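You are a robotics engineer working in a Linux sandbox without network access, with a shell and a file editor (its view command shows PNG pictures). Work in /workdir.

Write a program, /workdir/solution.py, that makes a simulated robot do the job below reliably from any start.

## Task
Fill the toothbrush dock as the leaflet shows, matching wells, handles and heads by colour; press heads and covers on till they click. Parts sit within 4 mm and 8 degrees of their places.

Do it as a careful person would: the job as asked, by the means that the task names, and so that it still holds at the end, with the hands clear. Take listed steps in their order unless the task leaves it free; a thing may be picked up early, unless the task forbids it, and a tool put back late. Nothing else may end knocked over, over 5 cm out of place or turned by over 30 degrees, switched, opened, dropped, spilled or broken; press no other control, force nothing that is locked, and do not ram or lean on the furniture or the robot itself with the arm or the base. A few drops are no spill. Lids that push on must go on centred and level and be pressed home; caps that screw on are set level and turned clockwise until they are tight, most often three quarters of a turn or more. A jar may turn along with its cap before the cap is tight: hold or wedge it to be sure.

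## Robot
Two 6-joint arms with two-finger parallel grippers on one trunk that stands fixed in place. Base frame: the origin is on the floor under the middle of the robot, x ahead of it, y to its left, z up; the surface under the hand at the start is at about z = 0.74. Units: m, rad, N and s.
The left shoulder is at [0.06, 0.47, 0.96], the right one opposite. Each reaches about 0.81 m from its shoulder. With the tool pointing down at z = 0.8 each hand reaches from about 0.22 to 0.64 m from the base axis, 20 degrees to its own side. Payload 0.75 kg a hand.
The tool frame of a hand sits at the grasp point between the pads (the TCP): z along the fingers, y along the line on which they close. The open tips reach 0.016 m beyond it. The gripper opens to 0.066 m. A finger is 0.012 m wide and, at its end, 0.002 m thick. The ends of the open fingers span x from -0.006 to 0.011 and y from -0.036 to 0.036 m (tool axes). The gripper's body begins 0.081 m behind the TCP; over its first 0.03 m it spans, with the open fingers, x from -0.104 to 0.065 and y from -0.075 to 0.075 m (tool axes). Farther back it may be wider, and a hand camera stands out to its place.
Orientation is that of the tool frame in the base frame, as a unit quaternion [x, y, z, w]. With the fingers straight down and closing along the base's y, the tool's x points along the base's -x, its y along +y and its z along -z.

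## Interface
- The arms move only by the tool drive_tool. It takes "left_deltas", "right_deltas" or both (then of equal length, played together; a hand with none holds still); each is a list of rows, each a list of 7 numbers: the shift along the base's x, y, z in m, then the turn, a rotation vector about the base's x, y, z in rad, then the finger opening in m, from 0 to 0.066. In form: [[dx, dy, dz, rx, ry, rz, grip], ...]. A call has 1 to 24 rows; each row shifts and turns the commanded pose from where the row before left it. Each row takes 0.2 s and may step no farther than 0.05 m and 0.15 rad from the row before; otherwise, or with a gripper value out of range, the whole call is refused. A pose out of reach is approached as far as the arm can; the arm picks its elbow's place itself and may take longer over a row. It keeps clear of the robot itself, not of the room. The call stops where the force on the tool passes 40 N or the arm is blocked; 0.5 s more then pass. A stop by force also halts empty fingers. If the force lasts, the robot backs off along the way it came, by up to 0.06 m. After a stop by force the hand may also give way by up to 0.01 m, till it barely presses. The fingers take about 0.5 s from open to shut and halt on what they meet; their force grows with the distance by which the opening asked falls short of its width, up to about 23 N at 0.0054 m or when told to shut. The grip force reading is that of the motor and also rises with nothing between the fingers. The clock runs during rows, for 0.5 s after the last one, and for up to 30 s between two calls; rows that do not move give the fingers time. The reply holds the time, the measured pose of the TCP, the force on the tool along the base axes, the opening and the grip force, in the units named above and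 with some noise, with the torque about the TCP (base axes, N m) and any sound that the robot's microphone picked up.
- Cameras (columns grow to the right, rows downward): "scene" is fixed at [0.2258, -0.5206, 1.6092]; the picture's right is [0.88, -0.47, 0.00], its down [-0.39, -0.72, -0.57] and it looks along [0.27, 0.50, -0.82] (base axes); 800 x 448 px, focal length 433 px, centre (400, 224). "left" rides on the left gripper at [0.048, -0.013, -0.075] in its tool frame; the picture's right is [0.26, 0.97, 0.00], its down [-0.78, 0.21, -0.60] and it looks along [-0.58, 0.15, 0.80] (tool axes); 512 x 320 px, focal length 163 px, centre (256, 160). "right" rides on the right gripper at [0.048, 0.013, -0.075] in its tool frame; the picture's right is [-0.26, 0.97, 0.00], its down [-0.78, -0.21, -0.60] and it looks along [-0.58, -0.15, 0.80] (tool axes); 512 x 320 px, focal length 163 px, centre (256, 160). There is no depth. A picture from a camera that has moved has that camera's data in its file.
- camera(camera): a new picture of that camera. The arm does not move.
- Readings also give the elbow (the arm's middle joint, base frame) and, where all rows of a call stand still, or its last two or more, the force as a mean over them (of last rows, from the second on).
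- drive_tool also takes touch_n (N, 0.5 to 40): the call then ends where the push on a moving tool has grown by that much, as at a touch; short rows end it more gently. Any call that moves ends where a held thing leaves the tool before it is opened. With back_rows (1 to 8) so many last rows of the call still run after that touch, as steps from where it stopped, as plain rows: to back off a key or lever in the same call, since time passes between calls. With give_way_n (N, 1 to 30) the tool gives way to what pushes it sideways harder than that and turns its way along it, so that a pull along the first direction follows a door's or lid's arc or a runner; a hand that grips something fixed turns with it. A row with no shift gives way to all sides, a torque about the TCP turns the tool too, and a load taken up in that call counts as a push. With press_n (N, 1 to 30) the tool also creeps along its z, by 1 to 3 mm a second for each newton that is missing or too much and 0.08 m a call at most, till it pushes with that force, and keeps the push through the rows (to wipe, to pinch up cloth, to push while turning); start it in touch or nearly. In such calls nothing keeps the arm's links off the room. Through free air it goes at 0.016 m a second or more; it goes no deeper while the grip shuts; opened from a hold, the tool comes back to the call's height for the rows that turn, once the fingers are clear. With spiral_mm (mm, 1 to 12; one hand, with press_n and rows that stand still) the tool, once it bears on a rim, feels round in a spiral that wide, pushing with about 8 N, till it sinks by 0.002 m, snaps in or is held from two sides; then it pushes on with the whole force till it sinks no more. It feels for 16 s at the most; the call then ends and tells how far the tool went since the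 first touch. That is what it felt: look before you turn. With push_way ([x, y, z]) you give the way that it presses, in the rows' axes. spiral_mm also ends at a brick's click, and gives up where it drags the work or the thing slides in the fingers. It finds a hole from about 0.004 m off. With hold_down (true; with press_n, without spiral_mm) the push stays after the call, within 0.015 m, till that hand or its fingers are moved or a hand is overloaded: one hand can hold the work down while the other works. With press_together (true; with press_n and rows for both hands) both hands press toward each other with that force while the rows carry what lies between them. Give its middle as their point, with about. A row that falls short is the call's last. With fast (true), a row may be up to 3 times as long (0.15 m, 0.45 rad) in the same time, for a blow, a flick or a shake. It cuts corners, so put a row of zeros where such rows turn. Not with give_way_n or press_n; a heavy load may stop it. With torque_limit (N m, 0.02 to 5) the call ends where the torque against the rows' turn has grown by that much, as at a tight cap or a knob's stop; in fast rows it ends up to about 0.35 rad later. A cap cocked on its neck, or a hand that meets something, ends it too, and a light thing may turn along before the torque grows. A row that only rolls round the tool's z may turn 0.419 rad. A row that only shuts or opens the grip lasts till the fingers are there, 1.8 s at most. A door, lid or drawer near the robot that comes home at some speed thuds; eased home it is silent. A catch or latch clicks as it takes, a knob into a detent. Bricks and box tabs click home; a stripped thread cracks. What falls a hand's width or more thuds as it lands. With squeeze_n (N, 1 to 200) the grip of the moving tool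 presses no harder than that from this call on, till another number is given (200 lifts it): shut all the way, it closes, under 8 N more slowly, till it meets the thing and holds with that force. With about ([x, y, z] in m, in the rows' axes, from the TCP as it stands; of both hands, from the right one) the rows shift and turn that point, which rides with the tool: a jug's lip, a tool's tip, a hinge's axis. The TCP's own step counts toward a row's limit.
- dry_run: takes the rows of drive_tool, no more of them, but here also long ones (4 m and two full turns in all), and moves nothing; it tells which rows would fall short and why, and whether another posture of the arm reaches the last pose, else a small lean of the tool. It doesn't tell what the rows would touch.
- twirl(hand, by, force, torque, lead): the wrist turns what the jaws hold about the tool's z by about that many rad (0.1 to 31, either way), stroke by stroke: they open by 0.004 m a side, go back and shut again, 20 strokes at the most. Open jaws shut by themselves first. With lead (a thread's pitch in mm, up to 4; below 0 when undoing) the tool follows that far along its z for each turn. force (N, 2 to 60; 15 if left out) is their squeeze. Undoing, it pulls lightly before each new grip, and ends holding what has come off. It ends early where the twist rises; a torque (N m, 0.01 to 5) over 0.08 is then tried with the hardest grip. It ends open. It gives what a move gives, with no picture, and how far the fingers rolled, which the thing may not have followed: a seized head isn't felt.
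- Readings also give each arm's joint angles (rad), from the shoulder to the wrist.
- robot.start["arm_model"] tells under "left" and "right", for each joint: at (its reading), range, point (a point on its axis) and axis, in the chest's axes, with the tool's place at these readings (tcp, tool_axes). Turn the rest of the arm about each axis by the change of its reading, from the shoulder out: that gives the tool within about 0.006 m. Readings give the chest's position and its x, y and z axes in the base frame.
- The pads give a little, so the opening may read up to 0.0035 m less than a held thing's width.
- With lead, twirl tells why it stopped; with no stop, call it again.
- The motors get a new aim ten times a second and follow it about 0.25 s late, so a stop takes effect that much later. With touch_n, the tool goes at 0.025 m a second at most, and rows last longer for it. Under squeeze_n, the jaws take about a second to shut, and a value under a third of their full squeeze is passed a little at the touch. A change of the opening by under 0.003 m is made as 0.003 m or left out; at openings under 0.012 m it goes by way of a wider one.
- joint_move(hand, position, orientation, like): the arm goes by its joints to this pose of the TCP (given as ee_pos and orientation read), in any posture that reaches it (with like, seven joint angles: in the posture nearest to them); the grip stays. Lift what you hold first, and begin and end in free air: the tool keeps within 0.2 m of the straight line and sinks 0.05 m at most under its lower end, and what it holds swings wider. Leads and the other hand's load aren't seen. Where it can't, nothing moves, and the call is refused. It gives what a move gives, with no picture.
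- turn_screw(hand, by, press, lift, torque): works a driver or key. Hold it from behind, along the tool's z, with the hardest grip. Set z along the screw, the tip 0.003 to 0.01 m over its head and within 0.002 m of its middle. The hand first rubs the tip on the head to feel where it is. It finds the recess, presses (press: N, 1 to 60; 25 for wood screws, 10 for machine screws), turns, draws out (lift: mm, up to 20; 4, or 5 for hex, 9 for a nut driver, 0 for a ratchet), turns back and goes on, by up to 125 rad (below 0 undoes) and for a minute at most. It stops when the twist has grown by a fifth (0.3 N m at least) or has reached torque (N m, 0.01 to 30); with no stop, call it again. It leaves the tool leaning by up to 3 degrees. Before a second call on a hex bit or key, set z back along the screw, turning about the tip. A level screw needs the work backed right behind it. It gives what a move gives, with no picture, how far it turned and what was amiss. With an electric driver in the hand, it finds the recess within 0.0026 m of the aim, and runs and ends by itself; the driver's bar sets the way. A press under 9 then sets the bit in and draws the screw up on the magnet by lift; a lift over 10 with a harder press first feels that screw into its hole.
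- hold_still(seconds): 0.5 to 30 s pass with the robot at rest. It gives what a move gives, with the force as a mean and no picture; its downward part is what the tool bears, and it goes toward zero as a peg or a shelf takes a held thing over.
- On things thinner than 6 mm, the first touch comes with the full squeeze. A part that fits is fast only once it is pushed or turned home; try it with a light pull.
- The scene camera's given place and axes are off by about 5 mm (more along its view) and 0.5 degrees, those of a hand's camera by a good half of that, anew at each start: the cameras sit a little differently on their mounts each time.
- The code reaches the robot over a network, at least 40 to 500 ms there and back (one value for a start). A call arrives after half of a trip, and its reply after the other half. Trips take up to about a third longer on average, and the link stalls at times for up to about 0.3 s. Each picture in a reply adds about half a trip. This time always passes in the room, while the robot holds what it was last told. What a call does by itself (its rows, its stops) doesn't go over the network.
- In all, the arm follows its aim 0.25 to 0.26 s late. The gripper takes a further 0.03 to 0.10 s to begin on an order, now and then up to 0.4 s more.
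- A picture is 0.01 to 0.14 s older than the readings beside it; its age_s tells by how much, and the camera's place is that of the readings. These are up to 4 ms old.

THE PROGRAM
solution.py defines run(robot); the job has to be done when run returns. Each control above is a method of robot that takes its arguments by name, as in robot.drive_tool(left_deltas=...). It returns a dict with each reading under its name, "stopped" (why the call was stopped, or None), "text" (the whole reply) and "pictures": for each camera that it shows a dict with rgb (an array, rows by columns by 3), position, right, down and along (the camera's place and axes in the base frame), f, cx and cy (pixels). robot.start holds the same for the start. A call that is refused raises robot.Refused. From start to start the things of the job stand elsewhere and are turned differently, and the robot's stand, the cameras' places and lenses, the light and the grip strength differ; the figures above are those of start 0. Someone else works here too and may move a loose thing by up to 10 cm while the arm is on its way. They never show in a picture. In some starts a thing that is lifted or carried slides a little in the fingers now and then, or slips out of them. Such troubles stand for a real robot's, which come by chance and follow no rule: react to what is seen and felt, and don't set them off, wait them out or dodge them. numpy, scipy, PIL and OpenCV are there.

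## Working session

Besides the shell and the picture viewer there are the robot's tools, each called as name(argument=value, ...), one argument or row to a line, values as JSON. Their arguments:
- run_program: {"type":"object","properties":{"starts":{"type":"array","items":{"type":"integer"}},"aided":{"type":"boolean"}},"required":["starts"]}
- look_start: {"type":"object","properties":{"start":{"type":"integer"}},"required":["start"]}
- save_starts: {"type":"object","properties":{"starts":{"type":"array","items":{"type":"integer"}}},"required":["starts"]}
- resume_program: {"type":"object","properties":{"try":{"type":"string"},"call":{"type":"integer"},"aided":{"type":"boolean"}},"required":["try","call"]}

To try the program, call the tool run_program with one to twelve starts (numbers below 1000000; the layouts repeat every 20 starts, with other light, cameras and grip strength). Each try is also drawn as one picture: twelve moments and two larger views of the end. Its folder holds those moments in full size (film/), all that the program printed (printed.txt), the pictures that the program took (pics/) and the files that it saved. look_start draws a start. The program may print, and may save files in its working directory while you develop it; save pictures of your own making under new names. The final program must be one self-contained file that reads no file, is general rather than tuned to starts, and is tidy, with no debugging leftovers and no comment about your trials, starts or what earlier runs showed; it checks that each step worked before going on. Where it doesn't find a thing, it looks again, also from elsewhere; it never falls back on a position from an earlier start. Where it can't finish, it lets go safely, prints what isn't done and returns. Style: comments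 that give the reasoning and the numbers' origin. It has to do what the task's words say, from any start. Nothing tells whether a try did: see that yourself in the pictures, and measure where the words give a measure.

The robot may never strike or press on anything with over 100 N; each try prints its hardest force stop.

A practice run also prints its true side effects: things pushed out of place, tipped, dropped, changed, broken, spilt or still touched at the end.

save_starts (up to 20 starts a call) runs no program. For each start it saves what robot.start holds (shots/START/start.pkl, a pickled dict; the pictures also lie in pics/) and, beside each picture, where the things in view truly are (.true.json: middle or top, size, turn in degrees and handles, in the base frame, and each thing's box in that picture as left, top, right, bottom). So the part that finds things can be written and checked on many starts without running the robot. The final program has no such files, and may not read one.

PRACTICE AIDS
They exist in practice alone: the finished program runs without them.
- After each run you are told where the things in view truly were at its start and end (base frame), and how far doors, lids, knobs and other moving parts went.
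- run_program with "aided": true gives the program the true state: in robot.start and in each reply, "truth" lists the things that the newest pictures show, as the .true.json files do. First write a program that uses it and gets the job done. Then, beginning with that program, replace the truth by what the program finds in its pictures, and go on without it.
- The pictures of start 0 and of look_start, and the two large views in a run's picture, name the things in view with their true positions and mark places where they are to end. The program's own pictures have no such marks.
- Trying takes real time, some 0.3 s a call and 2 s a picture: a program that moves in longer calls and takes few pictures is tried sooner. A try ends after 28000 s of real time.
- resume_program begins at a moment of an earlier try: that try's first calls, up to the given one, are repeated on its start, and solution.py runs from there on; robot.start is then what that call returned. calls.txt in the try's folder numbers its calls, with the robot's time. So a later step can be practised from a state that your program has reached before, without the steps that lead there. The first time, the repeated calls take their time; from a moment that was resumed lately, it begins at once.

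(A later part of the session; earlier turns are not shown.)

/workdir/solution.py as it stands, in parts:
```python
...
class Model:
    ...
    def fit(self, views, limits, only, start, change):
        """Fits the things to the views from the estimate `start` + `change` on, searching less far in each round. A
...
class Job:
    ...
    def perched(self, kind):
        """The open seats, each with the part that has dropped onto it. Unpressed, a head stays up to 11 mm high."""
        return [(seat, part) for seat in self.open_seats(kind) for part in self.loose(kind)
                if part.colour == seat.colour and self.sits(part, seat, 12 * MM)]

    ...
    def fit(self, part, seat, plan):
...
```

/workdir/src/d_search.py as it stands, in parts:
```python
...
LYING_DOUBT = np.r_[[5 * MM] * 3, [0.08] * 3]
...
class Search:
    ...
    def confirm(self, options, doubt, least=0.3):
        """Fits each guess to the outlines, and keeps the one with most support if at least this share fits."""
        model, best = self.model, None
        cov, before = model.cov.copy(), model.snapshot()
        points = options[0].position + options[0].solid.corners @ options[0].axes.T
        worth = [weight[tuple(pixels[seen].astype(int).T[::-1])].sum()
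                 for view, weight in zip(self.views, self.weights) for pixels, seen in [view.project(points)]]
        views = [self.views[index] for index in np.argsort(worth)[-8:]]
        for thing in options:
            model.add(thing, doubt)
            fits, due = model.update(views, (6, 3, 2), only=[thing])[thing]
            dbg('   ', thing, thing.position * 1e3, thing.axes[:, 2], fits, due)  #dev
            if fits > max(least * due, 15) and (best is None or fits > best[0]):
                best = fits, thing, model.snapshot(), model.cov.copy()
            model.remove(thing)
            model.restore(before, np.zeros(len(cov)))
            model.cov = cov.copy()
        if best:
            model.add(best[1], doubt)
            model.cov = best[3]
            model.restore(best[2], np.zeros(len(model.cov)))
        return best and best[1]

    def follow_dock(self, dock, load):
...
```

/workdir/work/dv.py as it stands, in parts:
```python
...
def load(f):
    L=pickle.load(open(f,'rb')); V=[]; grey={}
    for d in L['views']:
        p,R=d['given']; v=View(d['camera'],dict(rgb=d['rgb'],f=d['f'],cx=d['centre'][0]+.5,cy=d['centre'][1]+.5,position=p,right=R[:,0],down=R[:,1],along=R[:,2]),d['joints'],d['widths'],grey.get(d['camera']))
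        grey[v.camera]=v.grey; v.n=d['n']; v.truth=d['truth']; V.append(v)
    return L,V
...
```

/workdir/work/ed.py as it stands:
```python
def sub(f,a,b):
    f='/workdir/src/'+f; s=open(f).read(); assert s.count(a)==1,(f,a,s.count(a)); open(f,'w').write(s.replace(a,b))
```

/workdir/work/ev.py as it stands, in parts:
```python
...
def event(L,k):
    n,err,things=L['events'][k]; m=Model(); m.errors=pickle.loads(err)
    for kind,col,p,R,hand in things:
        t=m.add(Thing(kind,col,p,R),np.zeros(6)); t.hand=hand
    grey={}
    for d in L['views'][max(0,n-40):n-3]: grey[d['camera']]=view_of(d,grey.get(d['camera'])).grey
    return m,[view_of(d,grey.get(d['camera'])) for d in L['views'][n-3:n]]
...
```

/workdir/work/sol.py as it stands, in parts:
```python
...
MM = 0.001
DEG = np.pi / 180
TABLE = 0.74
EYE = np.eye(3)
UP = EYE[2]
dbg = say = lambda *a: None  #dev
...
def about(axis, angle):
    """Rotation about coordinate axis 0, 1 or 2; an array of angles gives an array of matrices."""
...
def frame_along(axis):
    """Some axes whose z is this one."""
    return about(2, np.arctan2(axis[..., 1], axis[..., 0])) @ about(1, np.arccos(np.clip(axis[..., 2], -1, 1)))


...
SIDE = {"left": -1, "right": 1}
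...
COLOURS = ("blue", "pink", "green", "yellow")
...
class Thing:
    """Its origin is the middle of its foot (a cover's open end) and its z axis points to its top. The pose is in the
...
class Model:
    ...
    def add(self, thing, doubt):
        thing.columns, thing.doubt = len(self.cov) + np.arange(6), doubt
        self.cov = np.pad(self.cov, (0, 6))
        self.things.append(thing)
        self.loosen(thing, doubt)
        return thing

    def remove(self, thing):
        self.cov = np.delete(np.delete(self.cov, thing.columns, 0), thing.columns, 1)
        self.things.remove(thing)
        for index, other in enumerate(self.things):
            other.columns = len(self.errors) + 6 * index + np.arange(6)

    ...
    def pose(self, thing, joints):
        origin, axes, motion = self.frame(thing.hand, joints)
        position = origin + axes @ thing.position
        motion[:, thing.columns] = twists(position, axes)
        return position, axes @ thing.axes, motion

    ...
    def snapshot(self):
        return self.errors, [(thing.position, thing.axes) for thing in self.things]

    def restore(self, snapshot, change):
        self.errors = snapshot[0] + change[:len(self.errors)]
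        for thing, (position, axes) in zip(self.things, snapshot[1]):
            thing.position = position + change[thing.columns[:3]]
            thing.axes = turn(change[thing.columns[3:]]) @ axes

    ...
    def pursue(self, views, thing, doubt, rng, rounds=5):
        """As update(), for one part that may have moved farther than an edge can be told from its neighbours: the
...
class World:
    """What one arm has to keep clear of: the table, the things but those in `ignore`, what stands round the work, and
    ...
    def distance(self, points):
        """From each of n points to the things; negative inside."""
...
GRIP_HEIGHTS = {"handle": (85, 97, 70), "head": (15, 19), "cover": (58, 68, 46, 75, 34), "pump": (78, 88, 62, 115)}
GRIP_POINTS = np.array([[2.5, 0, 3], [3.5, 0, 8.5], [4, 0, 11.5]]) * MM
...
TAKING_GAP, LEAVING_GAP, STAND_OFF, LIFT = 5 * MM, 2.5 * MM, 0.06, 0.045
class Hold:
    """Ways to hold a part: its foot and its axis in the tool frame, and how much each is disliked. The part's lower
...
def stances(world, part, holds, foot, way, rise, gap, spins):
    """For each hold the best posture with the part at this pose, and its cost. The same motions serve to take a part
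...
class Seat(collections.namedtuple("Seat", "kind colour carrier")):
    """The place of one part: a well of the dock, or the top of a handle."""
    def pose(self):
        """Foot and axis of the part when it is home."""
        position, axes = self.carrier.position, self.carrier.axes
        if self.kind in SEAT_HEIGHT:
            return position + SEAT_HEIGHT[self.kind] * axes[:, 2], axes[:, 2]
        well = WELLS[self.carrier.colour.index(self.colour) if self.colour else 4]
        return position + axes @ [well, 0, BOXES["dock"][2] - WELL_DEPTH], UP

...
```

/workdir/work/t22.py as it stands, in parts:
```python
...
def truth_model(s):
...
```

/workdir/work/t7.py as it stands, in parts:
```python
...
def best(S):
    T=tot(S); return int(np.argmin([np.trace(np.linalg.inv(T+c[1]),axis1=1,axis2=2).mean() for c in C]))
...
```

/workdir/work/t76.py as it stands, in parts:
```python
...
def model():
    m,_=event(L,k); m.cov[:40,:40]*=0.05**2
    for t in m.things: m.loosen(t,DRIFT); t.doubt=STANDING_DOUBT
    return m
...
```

run_program(
  starts=[0,7,14,16,11,9],
  aided=true,
)

```text
start 0: the program ran to its end; ended at 2005 s after 943 calls; force stops 0; side effects: none; picture: runs/030_start0/film.png
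truly, at the start (base frame, m): toothbrush dock middle [0.539, 0.015, 0.758], turned -27.0 degrees; blue toothbrush handle middle [0.549, 0.307, 0.817], turned -89.0 degrees; pink toothbrush handle middle [0.548, 0.379, 0.817], turned -89.0 degrees; green toothbrush handle middle [0.55, 0.235, 0.817], turned -89.0 degrees; yellow toothbrush handle middle [0.484, 0.27, 0.817], turned -89.0 degrees; toothpaste pump middle [0.507, 0.124, 0.774], turned 88.0 degrees; blue brush head middle [0.488, -0.24, 0.782], turned -90.0 degrees; brush cover middle [0.428, -0.368, 0.753], turned 179.0 degrees; pink brush head middle [0.488, -0.34, 0.782], turned -90.0 degrees; brush cover middle [0.496, -0.149, 0.758], turned 162.0 degrees; green brush head middle [0.487, -0.19, 0.782], turned -90.0 degrees; brush cover middle [0.521, -0.231, 0.761], turned -171.0 degrees; yellow brush head middle [0.488, -0.29, 0.782], turned -90.0 degrees; brush cover middle [0.433, -0.141, 0.753], turned 20.0 degrees; handle board middle [0.516, 0.306, 0.744], turned -89.0 degrees; brush head board middle [0.52, -0.265, 0.749], turned -90.0 degrees
truly, at the end (base frame, m): toothbrush dock middle [0.539, 0.015, 0.758], turned -27.0 degrees; blue toothbrush handle middle [0.436, 0.069, 0.821], turned -162.0 degrees; pink toothbrush handle middle [0.485, 0.042, 0.821], turned -124.0 degrees; green toothbrush handle middle [0.534, 0.018, 0.821], turned -127.0 degrees; yellow toothbrush handle middle [0.584, -0.008, 0.821], turned -102.0 degrees; toothpaste pump middle [0.638, -0.036, 0.815], turned 64.0 degrees; blue brush head middle [0.436, 0.069, 0.907], turned 18.0 degrees; brush cover middle [0.534, 0.018, 0.906], turned -32.0 degrees; pink brush head middle [0.485, 0.042, 0.907], turned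 -119.0 degrees; brush cover middle [0.485, 0.042, 0.906], turned -114.0 degrees; green brush head middle [0.534, 0.018, 0.907], turned -49.0 degrees; brush cover middle [0.584, -0.008, 0.906], turned -61.0 degrees; yellow brush head middle [0.584, -0.008, 0.907], turned -78.0 degrees; brush cover middle [0.436, 0.069, 0.906], turned -106.0 degrees; handle board middle [0.516, 0.306, 0.744], turned -89.0 degrees
looking again, since the blue handle has slipped out
looking again, since harness
looking again, since the pink head has slipped out
looking again, since the cover is not in the fingers
looking again, since harness
looking again, since the cover has slipped out
the dock is filled

start 7: the program ran to its end; ended at 2893 s after 1241 calls; force stops 0; side effects: none; picture: runs/030_start7/film.png
truly, at the start (base frame, m): toothbrush dock middle [0.518, 0.088, 0.758], turned 126.0 degrees; blue toothbrush handle middle [0.55, 0.359, 0.817], turned -96.0 degrees; pink toothbrush handle middle [0.557, 0.431, 0.817], turned -96.0 degrees; green toothbrush handle middle [0.543, 0.288, 0.817], turned -96.0 degrees; yellow toothbrush handle middle [0.481, 0.33, 0.817], turned -96.0 degrees; toothpaste pump middle [0.376, 0.435, 0.757], turned -94.0 degrees; blue brush head middle [0.491, -0.194, 0.782], turned -85.0 degrees; brush cover middle [0.57, -0.268, 0.761], turned 61.0 degrees; pink brush head middle [0.499, -0.294, 0.782], turned -85.0 degrees; brush cover middle [0.384, -0.36, 0.753], turned -135.0 degrees; green brush head middle [0.487, -0.144, 0.782], turned -85.0 degrees; brush cover middle [0.513, -0.363, 0.753], turned -34.0 degrees; yellow brush head middle [0.495, -0.244, 0.782], turned -85.0 degrees; brush cover middle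 [0.591, -0.4, 0.753], turned 116.0 degrees; brush head board middle [0.525, -0.216, 0.749], turned -85.0 degrees; handle board middle [0.517, 0.363, 0.744], turned -96.0 degrees
truly, at the end (base frame, m): toothbrush dock middle [0.518, 0.088, 0.758], turned 126.0 degrees; blue toothbrush handle middle [0.586, -0.005, 0.821], turned -58.0 degrees; pink toothbrush handle middle [0.554, 0.039, 0.821], turned -102.0 degrees; green toothbrush handle middle [0.52, 0.083, 0.821], turned -126.0 degrees; yellow toothbrush handle middle [0.488, 0.127, 0.821], turned -106.0 degrees; toothpaste pump middle [0.452, 0.179, 0.815], turned 57.0 degrees; blue brush head middle [0.586, -0.005, 0.907], turned -71.0 degrees; brush cover middle [0.643, 0.074, 0.753], turned -92.0 degrees; pink brush head middle [0.554, 0.039, 0.907], turned 44.0 degrees; brush cover middle [0.586, -0.005, 0.906], turned 149.0 degrees; green brush head middle [0.52, 0.083, 0.907], turned -56.0 degrees; brush cover middle [0.554, 0.039, 0.906], turned 88.0 degrees; yellow brush head middle [0.488, 0.128, 0.907], turned -75.0 degrees; brush cover middle [0.488, 0.127, 0.906], turned -126.0 degrees; handle board middle [0.517, 0.363, 0.744], turned -96.0 degrees
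looking again, since the yellow handle has slipped out
looking again, since the yellow handle is not where it was
looking again, since the yellow handle is not where it was
looking again, since the yellow handle is not where it was
looking again, since harness
looking again, since the green head has slipped out
looking again, since the left hand does not get to its place
looking again, since harness
looking again, since the cover has slipped out
looking again, since a cover is missing or out of reach
looking again, since a cover is missing or out of reach
looking again, since a cover is missing or out of reach
looking again, since a cover is missing or out of reach
looking again, since a cover is missing or out of reach
looking again, since a cover is missing or out of reach
looking again, since a cover is missing or out of reach
not done: 1 x cover

start 14: the program ran to its end; ended at 1717 s after 870 calls; force stops 0; side effects: none; picture: runs/030_start14/film.png
truly, at the start (base frame, m): toothbrush dock middle [0.494, 0.015, 0.758], turned -35.0 degrees; blue toothbrush handle middle [0.565, 0.321, 0.817], turned -94.0 degrees; pink toothbrush handle middle [0.571, 0.392, 0.817], turned -94.0 degrees; green toothbrush handle middle [0.56, 0.249, 0.817], turned -94.0 degrees; yellow toothbrush handle middle [0.497, 0.29, 0.817], turned -94.0 degrees; toothpaste pump middle [0.51, 0.413, 0.811], turned 113.0 degrees; blue brush head middle [0.491, -0.219, 0.782], turned -99.0 degrees; brush cover middle [0.562, -0.18, 0.79], turned -99.0 degrees; pink brush head middle [0.475, -0.318, 0.782], turned -99.0 degrees; brush cover middle [0.554, -0.23, 0.79], turned -99.0 degrees; green brush head middle [0.499, -0.17, 0.782], turned -99.0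 degrees; brush cover middle [0.346, -0.164, 0.753], turned 153.0 degrees; yellow brush head middle [0.483, -0.269, 0.782], turned -99.0 degrees; brush cover middle [0.393, -0.08, 0.753], turned 124.0 degrees; brush head board middle [0.519, -0.249, 0.749], turned -99.0 degrees
truly, at the end (base frame, m): toothbrush dock middle [0.494, 0.015, 0.758], turned -35.0 degrees; blue toothbrush handle middle [0.398, 0.08, 0.821], turned -129.0 degrees; pink toothbrush handle middle [0.444, 0.05, 0.821], turned -149.0 degrees; green toothbrush handle middle [0.489, 0.018, 0.821], turned -144.0 degrees; yellow toothbrush handle middle [0.534, -0.012, 0.821], turned 161.0 degrees; toothpaste pump middle [0.585, -0.049, 0.815], turned 44.0 degrees; blue brush head middle [0.398, 0.08, 0.907], turned 12.0 degrees; brush cover middle [0.534, -0.012, 0.906], turned -137.0 degrees; pink brush head middle [0.444, 0.05, 0.907], turned -41.0 degrees; brush cover middle [0.489, 0.018, 0.906], turned -6.0 degrees; green brush head middle [0.489, 0.018, 0.907], turned -129.0 degrees; brush cover middle [0.444, 0.05, 0.906], turned -4.0 degrees; yellow brush head middle [0.534, -0.012, 0.907], turned -74.0 degrees; brush cover middle [0.398, 0.08, 0.906], turned -106.0 degrees; handle board middle [0.532, 0.323, 0.744], turned -94.0 degrees
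looking again, since the yellow head is not where it was
looking again, since harness
looking again, since the green head has slipped out
looking again, since harness
looking again, since the cover has slipped out
the dock is filled

start 16: the program ran to its end; ended at 2404 s after 1057 calls; force stops 0; side effects: none; picture: runs/030_start16/film.png
truly, at the start (base frame, m): toothbrush dock middle [0.544, 0.048, 0.758], turned 33.0 degrees; blue toothbrush handle middle [0.568, 0.356, 0.817], turned -96.0 degrees; pink toothbrush handle middle [0.576, 0.428, 0.817], turned -96.0 degrees; green toothbrush handle middle [0.561, 0.284, 0.817], turned -96.0 degrees; yellow toothbrush handle middle [0.499, 0.327, 0.817], turned -96.0 degrees; toothpaste pump middle [0.464, 0.236, 0.803], turned 40.0 degrees; blue brush head middle [0.498, -0.193, 0.782], turned -96.0 degrees; brush cover middle [0.456, -0.086, 0.752], turned 70.0 degrees; pink brush head middle [0.488, -0.293, 0.782], turned -96.0 degrees; brush cover middle [0.596, -0.061, 0.753], turned 30.0 degrees; green brush head middle [0.504, -0.143, 0.782], turned -96.0 degrees; brush cover middle [0.597, -0.421, 0.753], turned -45.0 degrees; yellow brush head middle [0.493, -0.243, 0.782], turned -96.0 degrees; brush cover middle [0.52, -0.298, 0.761], turned 144.0 degrees; brush head board middle [0.528, -0.221, 0.749], turned -96.0 degrees; handle board middle [0.536, 0.359, 0.744], turned -96.0 degrees
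truly, at the end (base frame, m): toothbrush dock middle [0.544, 0.048, 0.758], turned 33.0 degrees; blue toothbrush handle middle [0.446, -0.014, 0.821], turned -107.0 degrees; pink toothbrush handle middle [0.494, 0.014, 0.821], turned -103.0 degrees; green toothbrush handle middle [0.541, 0.045, 0.821], turned 178.0 degrees; yellow toothbrush handle middle [0.587, 0.075, 0.821], turned -72.0 degrees; toothpaste pump middle [0.638, 0.109, 0.815], turned 29.0 degrees; blue brush head middle [0.446, -0.014, 0.907], turned -75.0 degrees; brush cover middle [0.541, 0.045, 0.906], turned 169.0 degrees; pink brush head middle [0.616, -0.001, 0.747], turned -164.0 degrees; brush cover middle [0.591, -0.071, 0.753], turned 29.0 degrees; green brush head middle [0.541, 0.045, 0.907], turned -153.0 degrees; brush cover middle [0.587, 0.075, 0.906], turned -72.0 degrees; yellow brush head middle [0.587, 0.075, 0.907], turned -49.0 degrees; brush cover middle [0.446, -0.014, 0.906], turned -112.0 degrees; handle board middle [0.536, 0.359, 0.744], turned -96.0 degrees
looking again, since harness
looking again, since the pink head has slipped out
looking again, since a head is missing or out of reach
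looking again, since a head is missing or out of reach
looking again, since a head is missing or out of reach
looking again, since a head is missing or out of reach
looking again, since a head is missing or out of reach
looking again, since a head is missing or out of reach
looking again, since a head is missing or out of reach
looking again, since a head is missing or out of reach
looking again, since harness
not done: 1 x head, 1 x cover

start 11: the program ran to its end; ended at 2270 s after 1044 calls; force stops 0; side effects: none; picture: runs/030_start11/film.png
truly, at the start (base frame, m): toothbrush dock middle [0.528, 0.075, 0.758], turned -111.0 degrees; blue toothbrush handle middle [0.569, 0.37, 0.817], turned -85.0 degrees; pink toothbrush handle middle [0.562, 0.442, 0.817], turned -85.0 degrees; green toothbrush handle middle [0.576, 0.298, 0.817], turned -85.0 degrees; yellow toothbrush handle middle [0.507, 0.328, 0.817], turned -85.0 degrees; toothpaste pump middle [0.432, 0.464, 0.803], turned -48.0 degrees; blue brush head middle [0.488, -0.19, 0.782], turned -90.0 degrees; brush cover middle [0.357, -0.279, 0.753], turned 160.0 degrees; pink brush head middle [0.488, -0.29, 0.782], turned -90.0 degrees; brush cover middle [0.422, -0.164, 0.757], turned -118.0 degrees; green brush head middle [0.488, -0.14, 0.782], turned -90.0 degrees; brush cover middle [0.574, -0.339, 0.757], turned -40.0 degrees; yellow brush head middle [0.488, -0.24, 0.782], turned -90.0 degrees; brush cover middle [0.573, -0.202, 0.76], turned -174.0 degrees; brush head board middle [0.52, -0.215, 0.749], turned -90.0 degrees; handle board middle [0.536, 0.367, 0.744], turned -85.0 degrees
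truly, at the end (base frame, m): toothbrush dock middle [0.528, 0.075, 0.758], turned -111.0 degrees; blue toothbrush handle middle [0.569, 0.182, 0.821], turned -108.0 degrees; pink toothbrush handle middle [0.549, 0.131, 0.821], turned -129.0 degrees; green toothbrush handle middle [0.529, 0.08, 0.821], turned -121.0 degrees; yellow toothbrush handle middle [0.509, 0.028, 0.821], turned -145.0 degrees; toothpaste pump middle [0.486, -0.029, 0.815], turned -87.0 degrees; blue brush head middle [0.569, 0.182, 0.907], turned -58.0 degrees; brush cover middle [0.509, 0.028, 0.906], turned 155.0 degrees; pink brush head middle [0.653, 0.171, 0.747], turned -56.0 degrees; brush cover middle [0.529, 0.08, 0.906], turned -100.0 degrees; green brush head middle [0.529, 0.08, 0.907], turned -63.0 degrees; brush cover middle [0.569, 0.182, 0.906], turned -51.0 degrees; yellow brush head middle [0.509, 0.028, 0.907], turned -132.0 degrees; brush cover middle [0.573, -0.201, 0.761], turned -174.0 degrees; handle board middle [0.536, 0.367, 0.744], turned -85.0 degrees
looking again, since harness
looking again, since the pink head has slipped out
looking again, since a head is missing or out of reach
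looking again, since a head is missing or out of reach
looking again, since a head is missing or out of reach
looking again, since a head is missing or out of reach
looking again, since a head is missing or out of reach
looking again, since a head is missing or out of reach
looking again, since a head is missing or out of reach
looking again, since a head is missing or out of reach
looking again, since harness
not done: 1 x head, 1 x cover

start 9: the program ran to its end; ended at 2571 s after 1138 calls; force stops 0; side effects: none; picture: runs/030_start9/film.png
truly, at the start (base frame, m): toothbrush dock middle [0.607, 0.056, 0.758], turned -75.0 degrees; blue toothbrush handle middle [0.545, 0.361, 0.817], turned -88.0 degrees; pink toothbrush handle middle [0.542, 0.433, 0.817], turned -88.0 degrees; green toothbrush handle middle [0.548, 0.289, 0.817], turned -88.0 degrees; yellow toothbrush handle middle [0.481, 0.322, 0.817], turned -88.0 degrees; toothpaste pump middle [0.462, 0.267, 0.811], turned -40.0 degrees; blue brush head middle [0.488, -0.19, 0.782], turned -90.0 degrees; brush cover middle [0.424, -0.159, 0.757], turned 112.0 degrees; pink brush head middle [0.488, -0.29, 0.782], turned -90.0 degrees; brush cover middle [0.445, -0.12, 0.759], turned 127.0 degrees; green brush head middle [0.488, -0.14, 0.782], turned -90.0 degrees; brush cover middle [0.557, -0.386, 0.753], turned 133.0 degrees; yellow brush head middle [0.488, -0.24, 0.782], turned -90.0 degrees; brush cover middle [0.468, -0.345, 0.753], turned -74.0 degrees; brush head board middle [0.52, -0.215, 0.749], turned -90.0 degrees; handle board middle [0.512, 0.359, 0.744], turned -88.0 degrees
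truly, at the end (base frame, m): toothbrush dock middle [0.607, 0.056, 0.758], turned -75.0 degrees; blue toothbrush handle middle [0.577, 0.168, 0.821], turned -112.0 degrees; pink toothbrush handle middle [0.592, 0.114, 0.821], turned -92.0 degrees; green toothbrush handle middle [0.605, 0.061, 0.821], turned 157.0 degrees; yellow toothbrush handle middle [0.621, 0.008, 0.821], turned -114.0 degrees; toothpaste pump middle [0.635, -0.052, 0.815], turned -87.0 degrees; blue brush head middle [0.61, 0.157, 0.784], turned 25.0 degrees; brush cover middle [0.621, 0.008, 0.906], turned 149.0 degrees; pink brush head middle [0.592, 0.114, 0.907], turned -117.0 degrees; brush cover middle [0.605, 0.061, 0.906], turned -106.0 degrees; green brush head middle [0.605, 0.061, 0.907], turned -30.0 degrees; brush cover middle [0.557, -0.386, 0.753], turned 133.0 degrees; yellow brush head middle [0.621, 0.008, 0.907], turned -64.0 degrees; brush cover middle [0.592, 0.114, 0.906], turned -8.0 degrees; handle board middle [0.512, 0.359, 0.744], turned -88.0 degrees
looking again, since harness
looking again, since the blue head has slipped out
looking again, since a head is missing or out of reach
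looking again, since a head is missing or out of reach
looking again, since a head is missing or out of reach
looking again, since a head is missing or out of reach
looking again, since a head is missing or out of reach
looking again, since a head is missing or out of reach
looking again, since a head is missing or out of reach
looking again, since a head is missing or out of reach
looking again, since harness
not done: 1 x head, 1 x cover
```

```bash
cd /workdir; for s in 7 16 11 9; do echo == $s; grep -E '^(fit|aside|survey|TROUBLE|HARNESS|  gone|straighten|  pursued|.*strength|    [a-z]* ?(head|cover|handle) )' runs/030_start$s/debug.txt | cut -c1-110 | grep -B7 -A7 -m1 'missing or out' ; done; echo; grep -l -E "left the tool|slipped out" runs/02[3-8]*/printed.txt runs/01[89]*/printed.txt runs/01[89]*/debug.txt runs/023*/debug.txt
```

```text
== 7
    cover [524.7  80.7 865.6] [0. 0. 1.] 131.0 473.0
    cover [524.4  79.2 866.8] [0.  0.1 1. ] 139.0 476.0
    cover [524.1  80.  873.6] [-0. -0.  1.] 105.0 471.0
cover strength 0.54 [689.6  68.6 755.2] [-1.  0. -0.]
    cover [689.7  69.3 752.8] [-1.  0. -0.] 228.0 282.0
    cover [597.6  73.3 752.4] [ 1. -0.  0.] 191.0 241.0
survey t 1994 16 things; missing []
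TROUBLE a cover is missing or out of reach
  gone cover
    cover [522.9  80.2 866. ] [ 0.1 -0.   1. ] 150.0 476.0
    cover [523.3  81.  869. ] [ 0.1 -0.   1. ] 145.0 468.0
    cover [524.4  81.1 871.5] [ 0. -0.  1.] 150.0 474.0
cover strength 0.53 [690.6  68.8 755.3] [-1.  0. -0.]
    cover [690.2  69.1 751.4] [-1.  0.  0.] 248.0 281.0
    cover [599.5  72.8 753. ] [ 1. -0. -0.] 194.0 233.0
== 16
    pink head [489.9  13.9 877.3] [-0. -0.  1.] 0.0 303.0
    pink head [489.9  13.9 882.3] [-0. -0.  1.] 0.0 299.0
pink head strength 0.84 [635.4 -23.8 749. ] [-0.7  0.7 -0. ]
    pink head [636.9 -24.3 748.3] [-0.7  0.7 -0.1] 183.0 209.0
    pink head [611.4  -1.4 746.6] [ 0.8 -0.7  0.1] 116.0 199.0
survey t 935 16 things; missing []
fit blue head right t 935 cost 0.38 slant 20 [10.   0.  26.4] q [0.9 0.7 1.1 0.  1.  0.1]
TROUBLE a head is missing or out of reach
  gone pink head
    pink head [489.9  13.9 872.3] [-0.  0.  1.] 0.0 303.0
    pink head [489.9  13.9 877.3] [-0.  0.  1.] 2.0 299.0
    pink head [489.8  13.9 882.3] [-0.  0.  1.] 0.0 301.0
pink head strength 0.82 [636.3 -23.8 749. ] [-0.8  0.7 -0. ]
    pink head [637.2 -23.8 747.9] [-0.7  0.7 -0. ] 158.0 207.0
    pink head [611.8  -0.8 744.9] [ 0.8 -0.6  0.1] 113.0 174.0
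== 11
    pink head [549.1 130.8 882.6] [0. 0. 1.] 0.0 246.0
pink head strength 0.78 [669.7 199.9 749. ] [-0.5 -0.9 -0. ]
    pink head [669.1 199.8 747.7] [-0.5 -0.9 -0. ] 154.0 176.0
    pink head [653.2 168.5 746.2] [ 0.4  0.9 -0. ] 111.0 173.0
survey t 959 16 things; missing []
aside blue head right t 959 cost 1.00 slant 20 [10.   0.  26.4] q [ 1.1  0.9  1.2 -0.   0.7  0.1] [330.  60. 7
fit blue head left t 1016 cost 0.61 slant 20 [10.   0.  26.4] q [ 0.5  0.6  1.2 -0.   1.   0. ]
TROUBLE a head is missing or out of reach
  gone pink head
    pink head [549.2 130.8 872.6] [0. 0. 1.] 0.0 227.0
    pink head [549.2 130.8 877.6] [0. 0. 1.] 0.0 238.0
    pink head [549.2 130.8 882.6] [0. 0. 1.] 0.0 249.0
pink head strength 0.78 [667.3 198.9 749.4] [-0.4 -0.9 -0. ]
    pink head [669.  199.9 747.7] [-0.5 -0.9  0. ] 146.0 172.0
    pink head [653.2 168.1 748.4] [ 0.4  0.9 -0. ] 97.0 170.0
== 9
    blue head [578.7 160.1 877.5] [0. 0. 1.] 0.0 271.0
    blue head [578.7 160.1 882.5] [0. 0. 1.] 0.0 270.0
blue head strength 0.64 [613.1 143.8 784.3] [-0.4  0.9  0.2]
    blue head [611.9 143.3 780.5] [-0.3  0.9  0.2] 79.0 154.0
    blue head [597.1 179.5 784.2] [ 0.4 -0.9 -0. ] 128.0 207.0
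survey t 1010 16 things; missing []
fit green head right t 1010 cost 8.69 slant 80 [22.7  0.  14.8] q [ 0.8  1.   1.   0.7 -0.4 -0.6]
TROUBLE a head is missing or out of reach
  gone blue head
    blue head [578.9 160.  872.5] [0. 0. 1.] 4.0 308.0
    blue head [578.9 160.  877.5] [0. 0. 1.] 7.0 307.0
    blue head [578.9 160.  882.5] [0. 0. 1.] 3.0 307.0
blue head strength 0.61 [611.3 145.1 790.9] [-0.3  0.9  0. ]
    blue head [609.8 142.6 784.6] [-0.2  1.   0. ] 86.0 164.0
    blue head [597.5 179.7 783.4] [ 0.4 -0.9  0. ] 134.0 209.0

runs/023_start40/printed.txt
runs/026_start110/printed.txt
runs/026_start112/printed.txt
runs/026_start117/printed.txt
runs/027_start402/printed.txt
runs/018_start8/printed.txt
runs/019_start8/printed.txt
runs/018_start8/debug.txt
runs/019_start8/debug.txt
runs/023_start40/debug.txt
```

```bash
cd /workdir; for r in 023_start40 026_start110 026_start112 026_start117 027_start402 029_start402 019_start8 018_start8; do echo == $r; grep -E "left the tool|slipped out" runs/$r/printed.txt | cut -c1-150; done; head -c 600 runs/026_start110/calls.txt; echo; grep -n -B4 -A1 "left the tool" runs/026_start110/calls.txt | cut -c1-200; cat work/t75.py
```

```text
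== 023_start40
looking again, since the right arm fell short: stopped in row 4 (right hand): the held thing left the tool; the commanded pose is now the measured one
== 026_start110
looking again, since the right arm fell short: stopped in row 22 (right hand): the held thing left the tool; the commanded pose is now the measured on
== 026_start112
looking again, since the right arm fell short: stopped in row 5 (right hand): the held thing left the tool; the commanded pose is now the measured one
== 026_start117
looking again, since the right arm fell short: stopped in row 9 (right hand): the held thing left the tool; the commanded pose is now the measured one
== 027_start402
looking again, since the left arm fell short: stopped in row 24 (left hand): the held thing left the tool; the commanded pose is now the measured one
== 029_start402
looking again, since the right arm fell short: stopped in row 12 (right hand): the held thing left the tool; the commanded pose is now the measured on
looking again, since the yellow head has slipped out
looking again, since the cover has slipped out
== 019_start8
looking again, since the right arm fell short: stopped in row 7 (right hand): the held thing left the tool; the commanded pose is now the measured one
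== 018_start8
looking again, since the left arm fell short: stopped in row 18 (left hand): the held thing left the tool; the commanded pose is now the measured one
1 0.8 s joint_move
2 3.6 s drive_tool
3 4.3 s joint_move
4 7.1 s drive_tool
5 7.2 s camera
6 11.9 s drive_tool
7 11.9 s camera
8 14.8 s drive_tool
9 14.9 s camera
10 18.3 s drive_tool
11 18.4 s camera
12 20.8 s drive_tool
13 20.9 s camera
14 23.6 s drive_tool
15 23.6 s camera
16 27.0 s drive_tool
17 27.0 s camera
18 31.7 s drive_tool
19 31.8 s camera
20 36.6 s drive_tool
21 36.7 s camera
22 41.7 s drive_tool
23 46.3 s drive_tool
24 46.4 s camera
25 49.3 s drive_tool
26 49.4 s camera
27 52.8 s drive_tool
28 52.9 s camera
29 55.3 s drive_tool
30 55.4 s camera
31 58.2 s drive_tool
32 58.3 s camer
"""t75.py RUN...: true slides of held parts between looks; small openings"""
from ev import *
import os
for run in sys.argv[1:]:
    if not os.path.exists(f'../runs/{run}/log.pkl'): continue
    L=pickle.load(open(f'../runs/{run}/log.pkl','rb')); last=None; out=[]
    for k,(n,err,things) in enumerate(L['events']):
        held=[t for t in things if t[4]]
        if not held: last=None; continue
        kind,col,p,R,hand=held[0]; m=Model(); m.errors=pickle.loads(err); v=L['views'][n-1]
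        o,A=m.true_chain(hand,v['joints'][hand])[:2]; th=Thing(kind,col,p,R); c=o+A@(p+R[:,2]*th.length/2)
        T=[t for w in L['views'][n-3:n] for t in w['truth'] if kind==t['name'].split()[-1] and (col not in COLOURS or col in t['name'])]
        if not T: continue
        t=min(T,key=lambda t:np.linalg.norm(c-t['centre'])); loc=(np.array(t['centre'])-o)@A
        grip=th.length/2+(GRIP_POINTS[1]-loc)@R[:,2]
        ref=min(GRIP_HEIGHTS[kind],key=lambda h:abs(h*MM-grip)) if last is None or last[0]!=(kind,col) else last[1]*1e3
        if last is None or last[0]!=(kind,col): out.append(f'{kind[:2]}{grip*1e3:.0f}')
        elif abs(grip*1e3-ref)>3: out.append(f'>>{grip*1e3:.0f}(w{v["widths"][hand]*1e3:.1f})')
        last=(kind,col),grip
    w=sorted({round(x*1e3,1) for v in L['views'] for x in v['widths'].values() if x<0.009})
    print(run,' '.join(out),w,flush=True)
```

```bash
cd /workdir/work; cat > t87.py <<'E'
"""t87.py LAYOUT...: share of dropped poses near the dock that can be taken, under several sets of holds"""
from t22 import *
def holds(kind,heights,slants,skews):
    rows=[]
    for h in heights:
        for point in GRIP_POINTS[[0,2]]:
            for s in slants:
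                for k in skews:
                    w=-about(1,s*DEG)[:,2]; way=w*np.cos(k*DEG)+np.sin(k*DEG)*EYE[1]
                    rows.append((point-h*MM*way,way,0))
    return Hold(*(np.array(c) for c in zip(*rows)))
W=Hold.widths
def widths(s,part):
    c=np.sqrt(1-s.ways[:,1]**2); return np.minimum(W(s,part)/c+0.011*np.abs(s.ways[:,1])/c,0.056)
Hold.widths=widths
tot=collections.Counter()
for lay in map(int,sys.argv[1:]):
  rng=np.random.default_rng(lay)
  for kind in ('head','cover'):
    m=truth_model(lay); dock=[t for t in m.things if t.kind=='dock'][0]
    for t in m.things:
        if t.kind=='handle': t.position=Seat('handle',t.colour,dock).pose()[0]; t.axes=EYE
    if kind=='cover':
        for t in m.things:
            if t.kind=='head': t.position=Seat('handle',t.colour,dock).pose()[0]+.1207*UP; t.axes=EYE
    shape=Thing(kind,None,np.zeros(3),EYE); H=GRIP_HEIGHTS[kind]
    sets=dict(now=holds(kind,H,range(20,125,10),[0]),slant=holds(kind,H,range(20,165,10),[0]),
              high=holds(kind,H+((8,30,42,58) if kind=='head' else (10,20)),range(20,165,10),[0]),
              skew25=holds(kind,H[:2],range(20,165,10),[-25,25]),skew45=holds(kind,H[:2],range(20,165,10),[-45,45]))
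    n=0
    while n<12:
        c=Seat('handle',COLOURS[rng.integers(4)],dock).pose()[0]+np.r_[rng.normal(size=2)*.09,0]; c[2]=TABLE+shape.radius
        way=about(2,rng.random()*2*np.pi)[:,0]; foot=c-way*shape.length/2
        pts=foot+np.outer(np.linspace(0,shape.length,8),way)
        if World(m,'left').distance(pts).min()<shape.radius or pts[:,0].max()>.69: continue
        n+=1; p=m.add(Thing(kind,None,foot,frame_along(way)),np.zeros(6)); ok=False
        for name,hs in sets.items():
            ok=ok or any(np.isfinite(stances(World(m,h,(),[p]),shape,hs,foot,way,LIFT,TAKING_GAP,30)[0]).any() for h in SIDE)
            tot[kind,name]+=ok
        tot[kind,'all']+=1; m.remove(p)
print(sorted(tot.items()))
E
export OMP_NUM_THREADS=1 OPENBLAS_NUM_THREADS=1; (timeout 570 python3 t87.py 0 1 2 4 6 7 8 9 > a.txt 2>&1 & timeout 570 python3 t87.py 10 11 12 14 15 16 17 18 > b.txt 2>&1; wait); cat a.txt b.txt
```

```text
[(('cover', 'all'), 96), (('cover', 'high'), 89), (('cover', 'now'), 88), (('cover', 'skew25'), 89), (('cover', 'skew45'), 89), (('cover', 'slant'), 88), (('head', 'all'), 96), (('head', 'high'), 83), (('head', 'now'), 78), (('head', 'skew25'), 83), (('head', 'skew45'), 84), (('head', 'slant'), 78)]
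[(('cover', 'all'), 96), (('cover', 'high'), 88), (('cover', 'now'), 83), (('cover', 'skew25'), 88), (('cover', 'skew45'), 88), (('cover', 'slant'), 86), (('head', 'all'), 96), (('head', 'high'), 88), (('head', 'now'), 84), (('head', 'skew25'), 88), (('head', 'skew45'), 89), (('head', 'slant'), 84)]
```

```bash
cd /workdir; grep -vE 'settle|keys|revise|offset' runs/030_start0/debug.txt | grep -B10 -A6 'not in the fingers' | cut -c1-170; echo; grep -vE 'settle|keys|revise|offset' runs/030_start7/debug.txt | awk '/slipped out/{f=1} f' | head -52 | cut -c1-170; echo;  grep -vE 'keys|revise|offset' runs/030_start7/debug.txt | grep -B22 'does not get to' | cut -c1-170
```

```text
  look cover [198 217] green handle [55 64] | low:
   event 51
   vs truth cover [-5.3  0.9 -0.4] tilt 0.6/0 [0.864, 0.948] hold 
   vs truth green handle [-6.   0.8  0.3] tilt 0.0/0 [0.752, 0.891] hold 
  final [ 0.5 -0.3  0.1] tilt 0.6 clicked True
fit cover right t 1281 cost 1.19 slant 90 [61.5  0.   8.5] q [ 0.7  0.8  1.5  0.  -0.8 -0.1]
  look cover [119 139] | low:
   event 52
   vs truth cover [-5.6 -0.6 -1.1] tilt 89.9/90 [0.745, 0.777] hold 
  width 0.0
TROUBLE the cover is not in the fingers
    cover [430.3  69.5 865.7] [ 0. -0.  1.] 170.0 411.0
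    cover [430.5  69.3 865.9] [-0. -0.  1.] 171.0 416.0
    cover [430.1  69.7 869.1] [ 0. -0.  1.] 123.0 374.0
    cover [577.9  -8.1 863.7] [-0.  0.  1.] 85.0 454.0
    cover [577.9  -8.1 868.7] [-0.  0.  1.] 54.0 427.0
    cover [577.8  -8.1 873.7] [-0.  0.  1.] 62.0 423.0

TROUBLE the yellow handle has slipped out
    yellow handle [493.9 126.6 752. ] [0. 0. 1.] 30.0 503.0
    yellow handle [493.9 126.6 757. ] [0. 0. 1.] 32.0 539.0
    yellow handle [493.9 126.6 762. ] [0. 0. 1.] 26.0 565.0
yellow handle strength 0.56 [468.  147.1 880.8] [ 0.1 -0.4 -0.9]
    yellow handle [487.8 116.4 771.5] [-0.2  0.2  1. ] 265.0 633.0
  worst fit 0.55 afresh False
survey t 435 16 things; missing []
fit yellow handle left t 435 cost 1.66 slant 20 [35.7  0.  94.2] q [ 0.7  0.6  1.4 -0.2  0.8  0.5]
  look yellow handle [15 98] | low: yellow handle [15 98]
   event 15
   vs truth yellow handle [4.4 0.9 7.7] tilt 14.7/18 [0.759, 0.902] hold 
TROUBLE the yellow handle is not where it was
  gone yellow handle
    yellow handle [493.6 125.7 752. ] [0. 0. 1.] 45.0 499.0
    yellow handle [493.6 125.7 757. ] [0. 0. 1.] 27.0 523.0
    yellow handle [493.6 125.7 762. ] [0. 0. 1.] 20.0 546.0
yellow handle strength 0.49 [480.2  99.5 781.6] [-0.   0.5  0.9]
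    yellow handle [486.5 115.5 774. ] [-0.1  0.2  1. ] 266.0 645.0
  worst fit 0.55 afresh False
survey t 529 16 things; missing []
fit yellow handle left t 529 cost 0.42 slant 70 [82.4  0.  32.1] q [ 0.7  0.6  2.  -0.1 -0.7  0.1]
  look yellow handle [28 88] | low: yellow handle [28 88]
   event 16
   vs truth yellow handle [ 9.5 -4.3  2.8] tilt 15.0/18 [0.759, 0.902] hold 
TROUBLE the yellow handle is not where it was
  gone yellow handle
    yellow handle [493.2 125.2 752. ] [0. 0. 1.] 79.0 536.0
    yellow handle [493.2 125.2 757. ] [0. 0. 1.] 74.0 558.0
    yellow handle [493.2 125.2 762. ] [0. 0. 1.] 70.0 584.0
yellow handle strength 0.55 [459.7  93.9 875.4] [ 0.3  0.5 -0.8]
    yellow handle [489.5 140.6 777.3] [-0.2 -0.4  0.9] 180.0 575.0
  worst fit 0.58 afresh False
survey t 618 16 things; missing []
aside yellow handle left t 618 cost 0.22 slant 20 [31.6  0.  82.9] q [ 0.9  0.4  1.9  0.1  0.5 -0.1] [330.  90. 740.] [0. 0. 1.]
  look yellow handle [ 69 190] | low:
   event 17
   vs truth yellow handle [ 6.6 -9.   8.6] tilt 22.5/18 [0.759, 0.902] hold 
TROUBLE the yellow handle is not where it was
  gone yellow handle
    yellow handle [493.3 126.4 752. ] [0. 0. 1.] 53.0 566.0
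    yellow handle [493.3 126.4 757. ] [0. 0. 1.] 65.0 605.0
    yellow handle [493.3 126.4 762. ] [0. 0. 1.] 58.0 631.0
yellow handle strength 0.52 [483.6  98.6 779.4] [-0.1  0.4  0.9]
    yellow handle [488.6 116.7 770.3] [-0.2  0.2  1. ] 263.0 652.0
  worst fit 0.61 afresh False
survey t 706 16 things; missing []
fit yellow handle left t 706 cost 0.33 slant 70 [82.4  0.  32.1] q [ 0.7  0.6  2.  -0.1 -0.7  0. ]
  look yellow handle [82 91] | low:
   event 18
   vs truth yellow handle [ 2.9 -1.7 -0.5] tilt 17.5/18 [0.759, 0.902] hold 
  width 25.2

   event 37
   vs truth yellow head [ 4.5 -3.8 -0. ] tilt 1.3/1 [0.873, 0.941] hold 
   vs truth yellow handle [ 4.4 -3.5  0.5] tilt 0.4/0 [0.752, 0.891] hold 
  final [-0.1 -0.5  0.3] tilt 0.9 clicked True
fit green head left t 1250 cost 12.91 slant 100 [22.7  0.   8.2] q [ 1.   1.   1.3  1.2 -1.4 -0.7]
  look green head [62 65] | low:
   event 38
   vs truth green head [ 5.6 -2.8 -1.3] tilt 92.6/93 [0.738, 0.756] hold 
    settle [-0.6 -0.2  4.3]
    settle [ 2.1 -1.8  4.3]
    settle [ 2.  -1.6  4.3]
    settle [ 2.  -1.6  4.2]
    settle [ 1.8 -1.5  4.2]
    settle [ 1.8 -1.5  4.3]
    settle [ 1.9 -1.6  4.2]
    settle [ 1.8 -1.4  4.2]
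    settle [ 1.9 -1.5  4.3]
    settle [ 1.5 -1.3  4.4]
    settle [ 1.4 -1.   4.4]
    settle [ 1.3 -1.   4.5]
    settle [ 1.3 -0.9  4.4]
    settle [ 1.5 -0.9  4.3]
TROUBLE the left hand does not get to its place
```

```bash
cd /workdir; grep -vE 'settle|keys|revise|offset' runs/030_start0/debug.txt | grep -A22 'not in the fingers' | grep -A4 strength | cut -c1-170; grep -B8 'not in the fingers' runs/030_start0/debug.txt | cut -c1-150; cd work; cat > t88.py <<'E'
from ev import *
L=pickle.load(open('../runs/030_start0/log.pkl','rb'))
n=L['events'][52][0]
for i in range(n-3,n+12):
    v=L['views'][i]; print(i,v['n'],v['camera'],[(t['centre'],t['tilt']) for t in v['truth'] if 'cover' in t['name'] and t['centre'][2]<.8],[t['centre'] for t in v['truth'] if 'head board' in t['name']])
m,V=event(L,52)
print([(t.position*1e3,t.axes[:,2]) for t in m.things if t.kind=='cover'])
E
python3 t88.py
```

```text
cover strength 0.82 [ 508.9 -309.9  767.7] [ 0.2  1.  -0.1]
    cover [ 508.7 -309.7  760.4] [0.3 1.  0. ] 461.0 548.0
    cover [ 531.6 -220.8  757.6] [-0.2 -1.   0.1] 307.0 440.0
  worst fit 0.73 afresh False
survey t 1393 16 things; missing []
    offset right [ 0.2  1.1 -0.3  0.3] [ 0.1 -0.  -0.1]
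    offset left [-0.1 -0.3  0.1  0.3] [-0.1 -0.2 -0.1]
  look cover [119 139] | low:
   event 52
   vs truth cover [-5.6 -0.6 -1.1] tilt 89.9/90 [0.745, 0.777] hold 
    settle [ 1.5  0.9 -0.6]
    settle [0.7 0.4 0.1]
  width 0.0
TROUBLE the cover is not in the fingers
223 614 left [([0.425, -0.067, 0.752], 90), ([0.528, -0.231, 0.761], 90), ([0.433, -0.141, 0.753], 90)] [[0.52, -0.266, 0.749]]
224 614 right [([0.425, -0.067, 0.752], 90), ([0.528, -0.231, 0.761], 90), ([0.433, -0.141, 0.753], 90)] [[0.52, -0.266, 0.749]]
225 614 scene [([0.425, -0.067, 0.752], 90), ([0.528, -0.231, 0.761], 90), ([0.433, -0.141, 0.753], 90)] [[0.52, -0.266, 0.749]]
226 626 scene [([0.425, -0.067, 0.752], 90), ([0.526, -0.268, 0.76], 90), ([0.433, -0.141, 0.753], 90)] []
227 628 left [([0.425, -0.067, 0.752], 90), ([0.526, -0.268, 0.76], 90), ([0.433, -0.141, 0.753], 90)] []
228 630 left [([0.425, -0.067, 0.752], 90), ([0.526, -0.268, 0.76], 90), ([0.433, -0.141, 0.753], 90)] []
229 632 left [([0.425, -0.067, 0.752], 90), ([0.526, -0.268, 0.76], 90), ([0.433, -0.141, 0.753], 90)] []
230 634 left [([0.425, -0.067, 0.752], 90), ([0.526, -0.268, 0.76], 90), ([0.433, -0.141, 0.753], 90)] []
231 637 left [([0.425, -0.067, 0.752], 90), ([0.526, -0.268, 0.76], 90), ([0.433, -0.141, 0.753], 90)] []
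232 639 left [([0.425, -0.067, 0.752], 90), ([0.526, -0.268, 0.76], 90), ([0.433, -0.141, 0.753], 90)] []
233 642 right [([0.425, -0.067, 0.752], 90), ([0.526, -0.268, 0.76], 90), ([0.433, -0.141, 0.753], 90)] [[0.521, -0.268, 0.749]]
234 644 right [([0.425, -0.067, 0.752], 90), ([0.526, -0.268, 0.76], 90), ([0.433, -0.141, 0.753], 90)] [[0.521, -0.268, 0.749]]
235 646 right [([0.425, -0.067, 0.752], 90), ([0.526, -0.268, 0.76], 90), ([0.433, -0.141, 0.753], 90)] [[0.521, -0.268, 0.749]]
236 648 right [([0.425, -0.067, 0.752], 90), ([0.526, -0.268, 0.76], 90), ([0.433, -0.141, 0.753], 90)] [[0.521, -0.268, 0.749]]
237 650 right [([0.425, -0.067, 0.752], 90), ([0.526, -0.268, 0.76], 90), ([0.433, -0.141, 0.753], 90)] [[0.521, -0.268, 0.749]]
[(array([ 528.91, -273.14,  759.83]), array([-0.16,  0.99,  0.  ])), (array([ 439.66, -104.36,  751.68]), array([-0.49,  0.87,  0.01])), (array([ 386.53, -155.  ,  752.85]), array([ 0.94,  0.34, -0.  ])), (array([528.12,  18.35, 863.66]), array([0.01, 0.01, 1.  ]))]
```

```bash
cd /workdir/work; python3 - <<'E'
from ed import sub
sub('d_search.py','''                best = fits, thing, model.snapshot(), model.cov.copy()
''','''                best = fits, due, thing, model.snapshot(), model.cov.copy()
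''')
sub('d_search.py','''        if best:
            model.add(best[1], doubt)
            model.cov = best[3]
            model.restore(best[2], np.zeros(len(model.cov)))
        return best and best[1]
''','''        if not best:
            return None
        fits, due, thing, estimate, cov = best
        model.add(thing, doubt)
        model.cov = cov
        model.restore(estimate, np.zeros(len(cov)))
        # The votes miss what is hidden, as a foot in a well, so a poor fit may have begun too far off.
        if fits < 0.5 * due and doubt is LYING_DOUBT:
            fits, due = model.pursue(views, thing, doubt, self.rng)
            dbg('    pursued', thing.position * 1e3, thing.axes[:, 2], fits, due)  #dev
        return thing
''')
E
cd ..; python3 build.py; cd work;  export OMP_NUM_THREADS=1 OPENBLAS_NUM_THREADS=1; (timeout 560 python3 t84.py 030_start7 handle yellow 0 1 2 3 > a.txt 2>&1 & (timeout 560 python3 t84.py 029_start0 handle blue 0; timeout 200 python3 t84.py 030_start0 handle blue 0) > b.txt 2>&1; wait); cat a.txt b.txt | cut -c1-200 | grep -vE 'worst|survey|\[0. 0. 1.\]'
```

```text
[62, 82, 100, 117, 164, 195, 225, 273, 309, 325, 339, 353, 369, 386, 399, 413, 442]
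yellow handle strength 0.56 [468.04 147.35 881.08] [ 0.14 -0.41 -0.9 ]
    yellow handle [488.2  117.52 771.36] [-0.19  0.17  0.97] 261.0 626.0
    pursued [495.46 126.62 764.76] [-0.29 -0.01  0.96] 432.0 627.0
FOUND yellow handle [474.98 125.99 831.18] [-0.29 -0.01  0.96] seat False
TRUTH {('yellow toothbrush handle', (0.47, 0.127, 0.831), 18)}
yellow handle strength 0.50 [481.28  98.49 779.38] [-0.05  0.44  0.9 ]
    yellow handle [487.49 116.44 772.23] [-0.16  0.21  0.96] 287.0 659.0
    pursued [495.78 126.11 764.47] [-0.3  -0.01  0.95] 444.0 635.0
FOUND yellow handle [475.05 125.28 830.8 ] [-0.3  -0.01  0.95] seat False
TRUTH {('yellow toothbrush handle', (0.47, 0.127, 0.831), 18)}
yellow handle strength 0.56 [459.97  94.45 875.31] [ 0.29  0.5  -0.82]
    yellow handle [489.66 140.19 777.38] [-0.21 -0.38  0.9 ] 182.0 579.0
    pursued [496.13 124.75 764.21] [-0.31 -0.    0.95] 365.0 584.0
FOUND yellow handle [474.86 124.41 830.37] [-0.31 -0.    0.95] seat False
TRUTH {('yellow toothbrush handle', (0.47, 0.127, 0.831), 18)}
yellow handle strength 0.52 [483.57  99.42 779.11] [-0.15  0.41  0.9 ]
    yellow handle [488.74 117.62 770.57] [-0.21  0.15  0.97] 266.0 648.0
    pursued [495.62 126.58 764.58] [-0.31 -0.01  0.95] 366.0 584.0
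FOUND yellow handle [474.33 125.8  830.73] [-0.31 -0.01  0.95] seat False
TRUTH {('yellow toothbrush handle', (0.47, 0.127, 0.831), 18)}
[71, 121, 159, 197, 257, 295, 335, 374, 424, 510]
blue handle strength 0.65 [387.89  46.15 878.31] [ 0.34  0.42 -0.84]
    blue handle [430.33  78.43 775.6 ] [-0.38 -0.18  0.91] 311.0 736.0
    pursued [433.56  65.63 766.3 ] [-0.39  0.05  0.92] 578.0 781.0
FOUND blue handle [406.78  68.95 830.35] [-0.39  0.05  0.92] seat False
TRUTH {('blue toothbrush handle', (0.413, 0.07, 0.83), 23)}
[71, 139, 171, 226, 249, 284, 322]
blue handle strength 0.60 [234.64 317.94 754.95] [0.71 0.71 0.  ]
    blue handle [219.62 322.28 752.62] [0.82 0.57 0.02] 372.0 454.0
    blue handle [309.31 383.76 755.  ] [-0.83 -0.56 -0.02] 492.0 514.0
FOUND blue handle [251.96 344.54 753.38] [-0.83 -0.56 -0.02] seat False
TRUTH {('blue toothbrush handle', (0.259, 0.345, 0.754), 91)}
```

```bash
cd /workdir; cat build.py; python3 build.py final; awk 'length>120{print FILENAME": "FNR": "length}' solution.py; wc -l solution.py; python3 -c "import solution"; grep -nE "say\(|dbg\(|#dev" solution.py | head
cp solution.py work/final_v2.py
```

```text
import glob,sys
src='\n\n'.join(open(f).read() for f in sorted(glob.glob('/workdir/src/[a-y]_*.py')))
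open('/workdir/work/sol.py','w').write(src)
if len(sys.argv)>1:
    if sys.argv[1]!='final': src+='\n\n'+open('/workdir/work/dev.py').read()+''.join('\n\n'+open('/workdir/work/'+f+'.py').read() for f in sys.argv[1:] if f!='dev')
    else: src=''.join(l for l in src.splitlines(True) if not l.rstrip().endswith('#dev'))
    open('/workdir/solution.py','w').write(src)
2314 solution.py
```

```bash
cd /workdir; python3 build.py p_all
```

```text
(no output)
```

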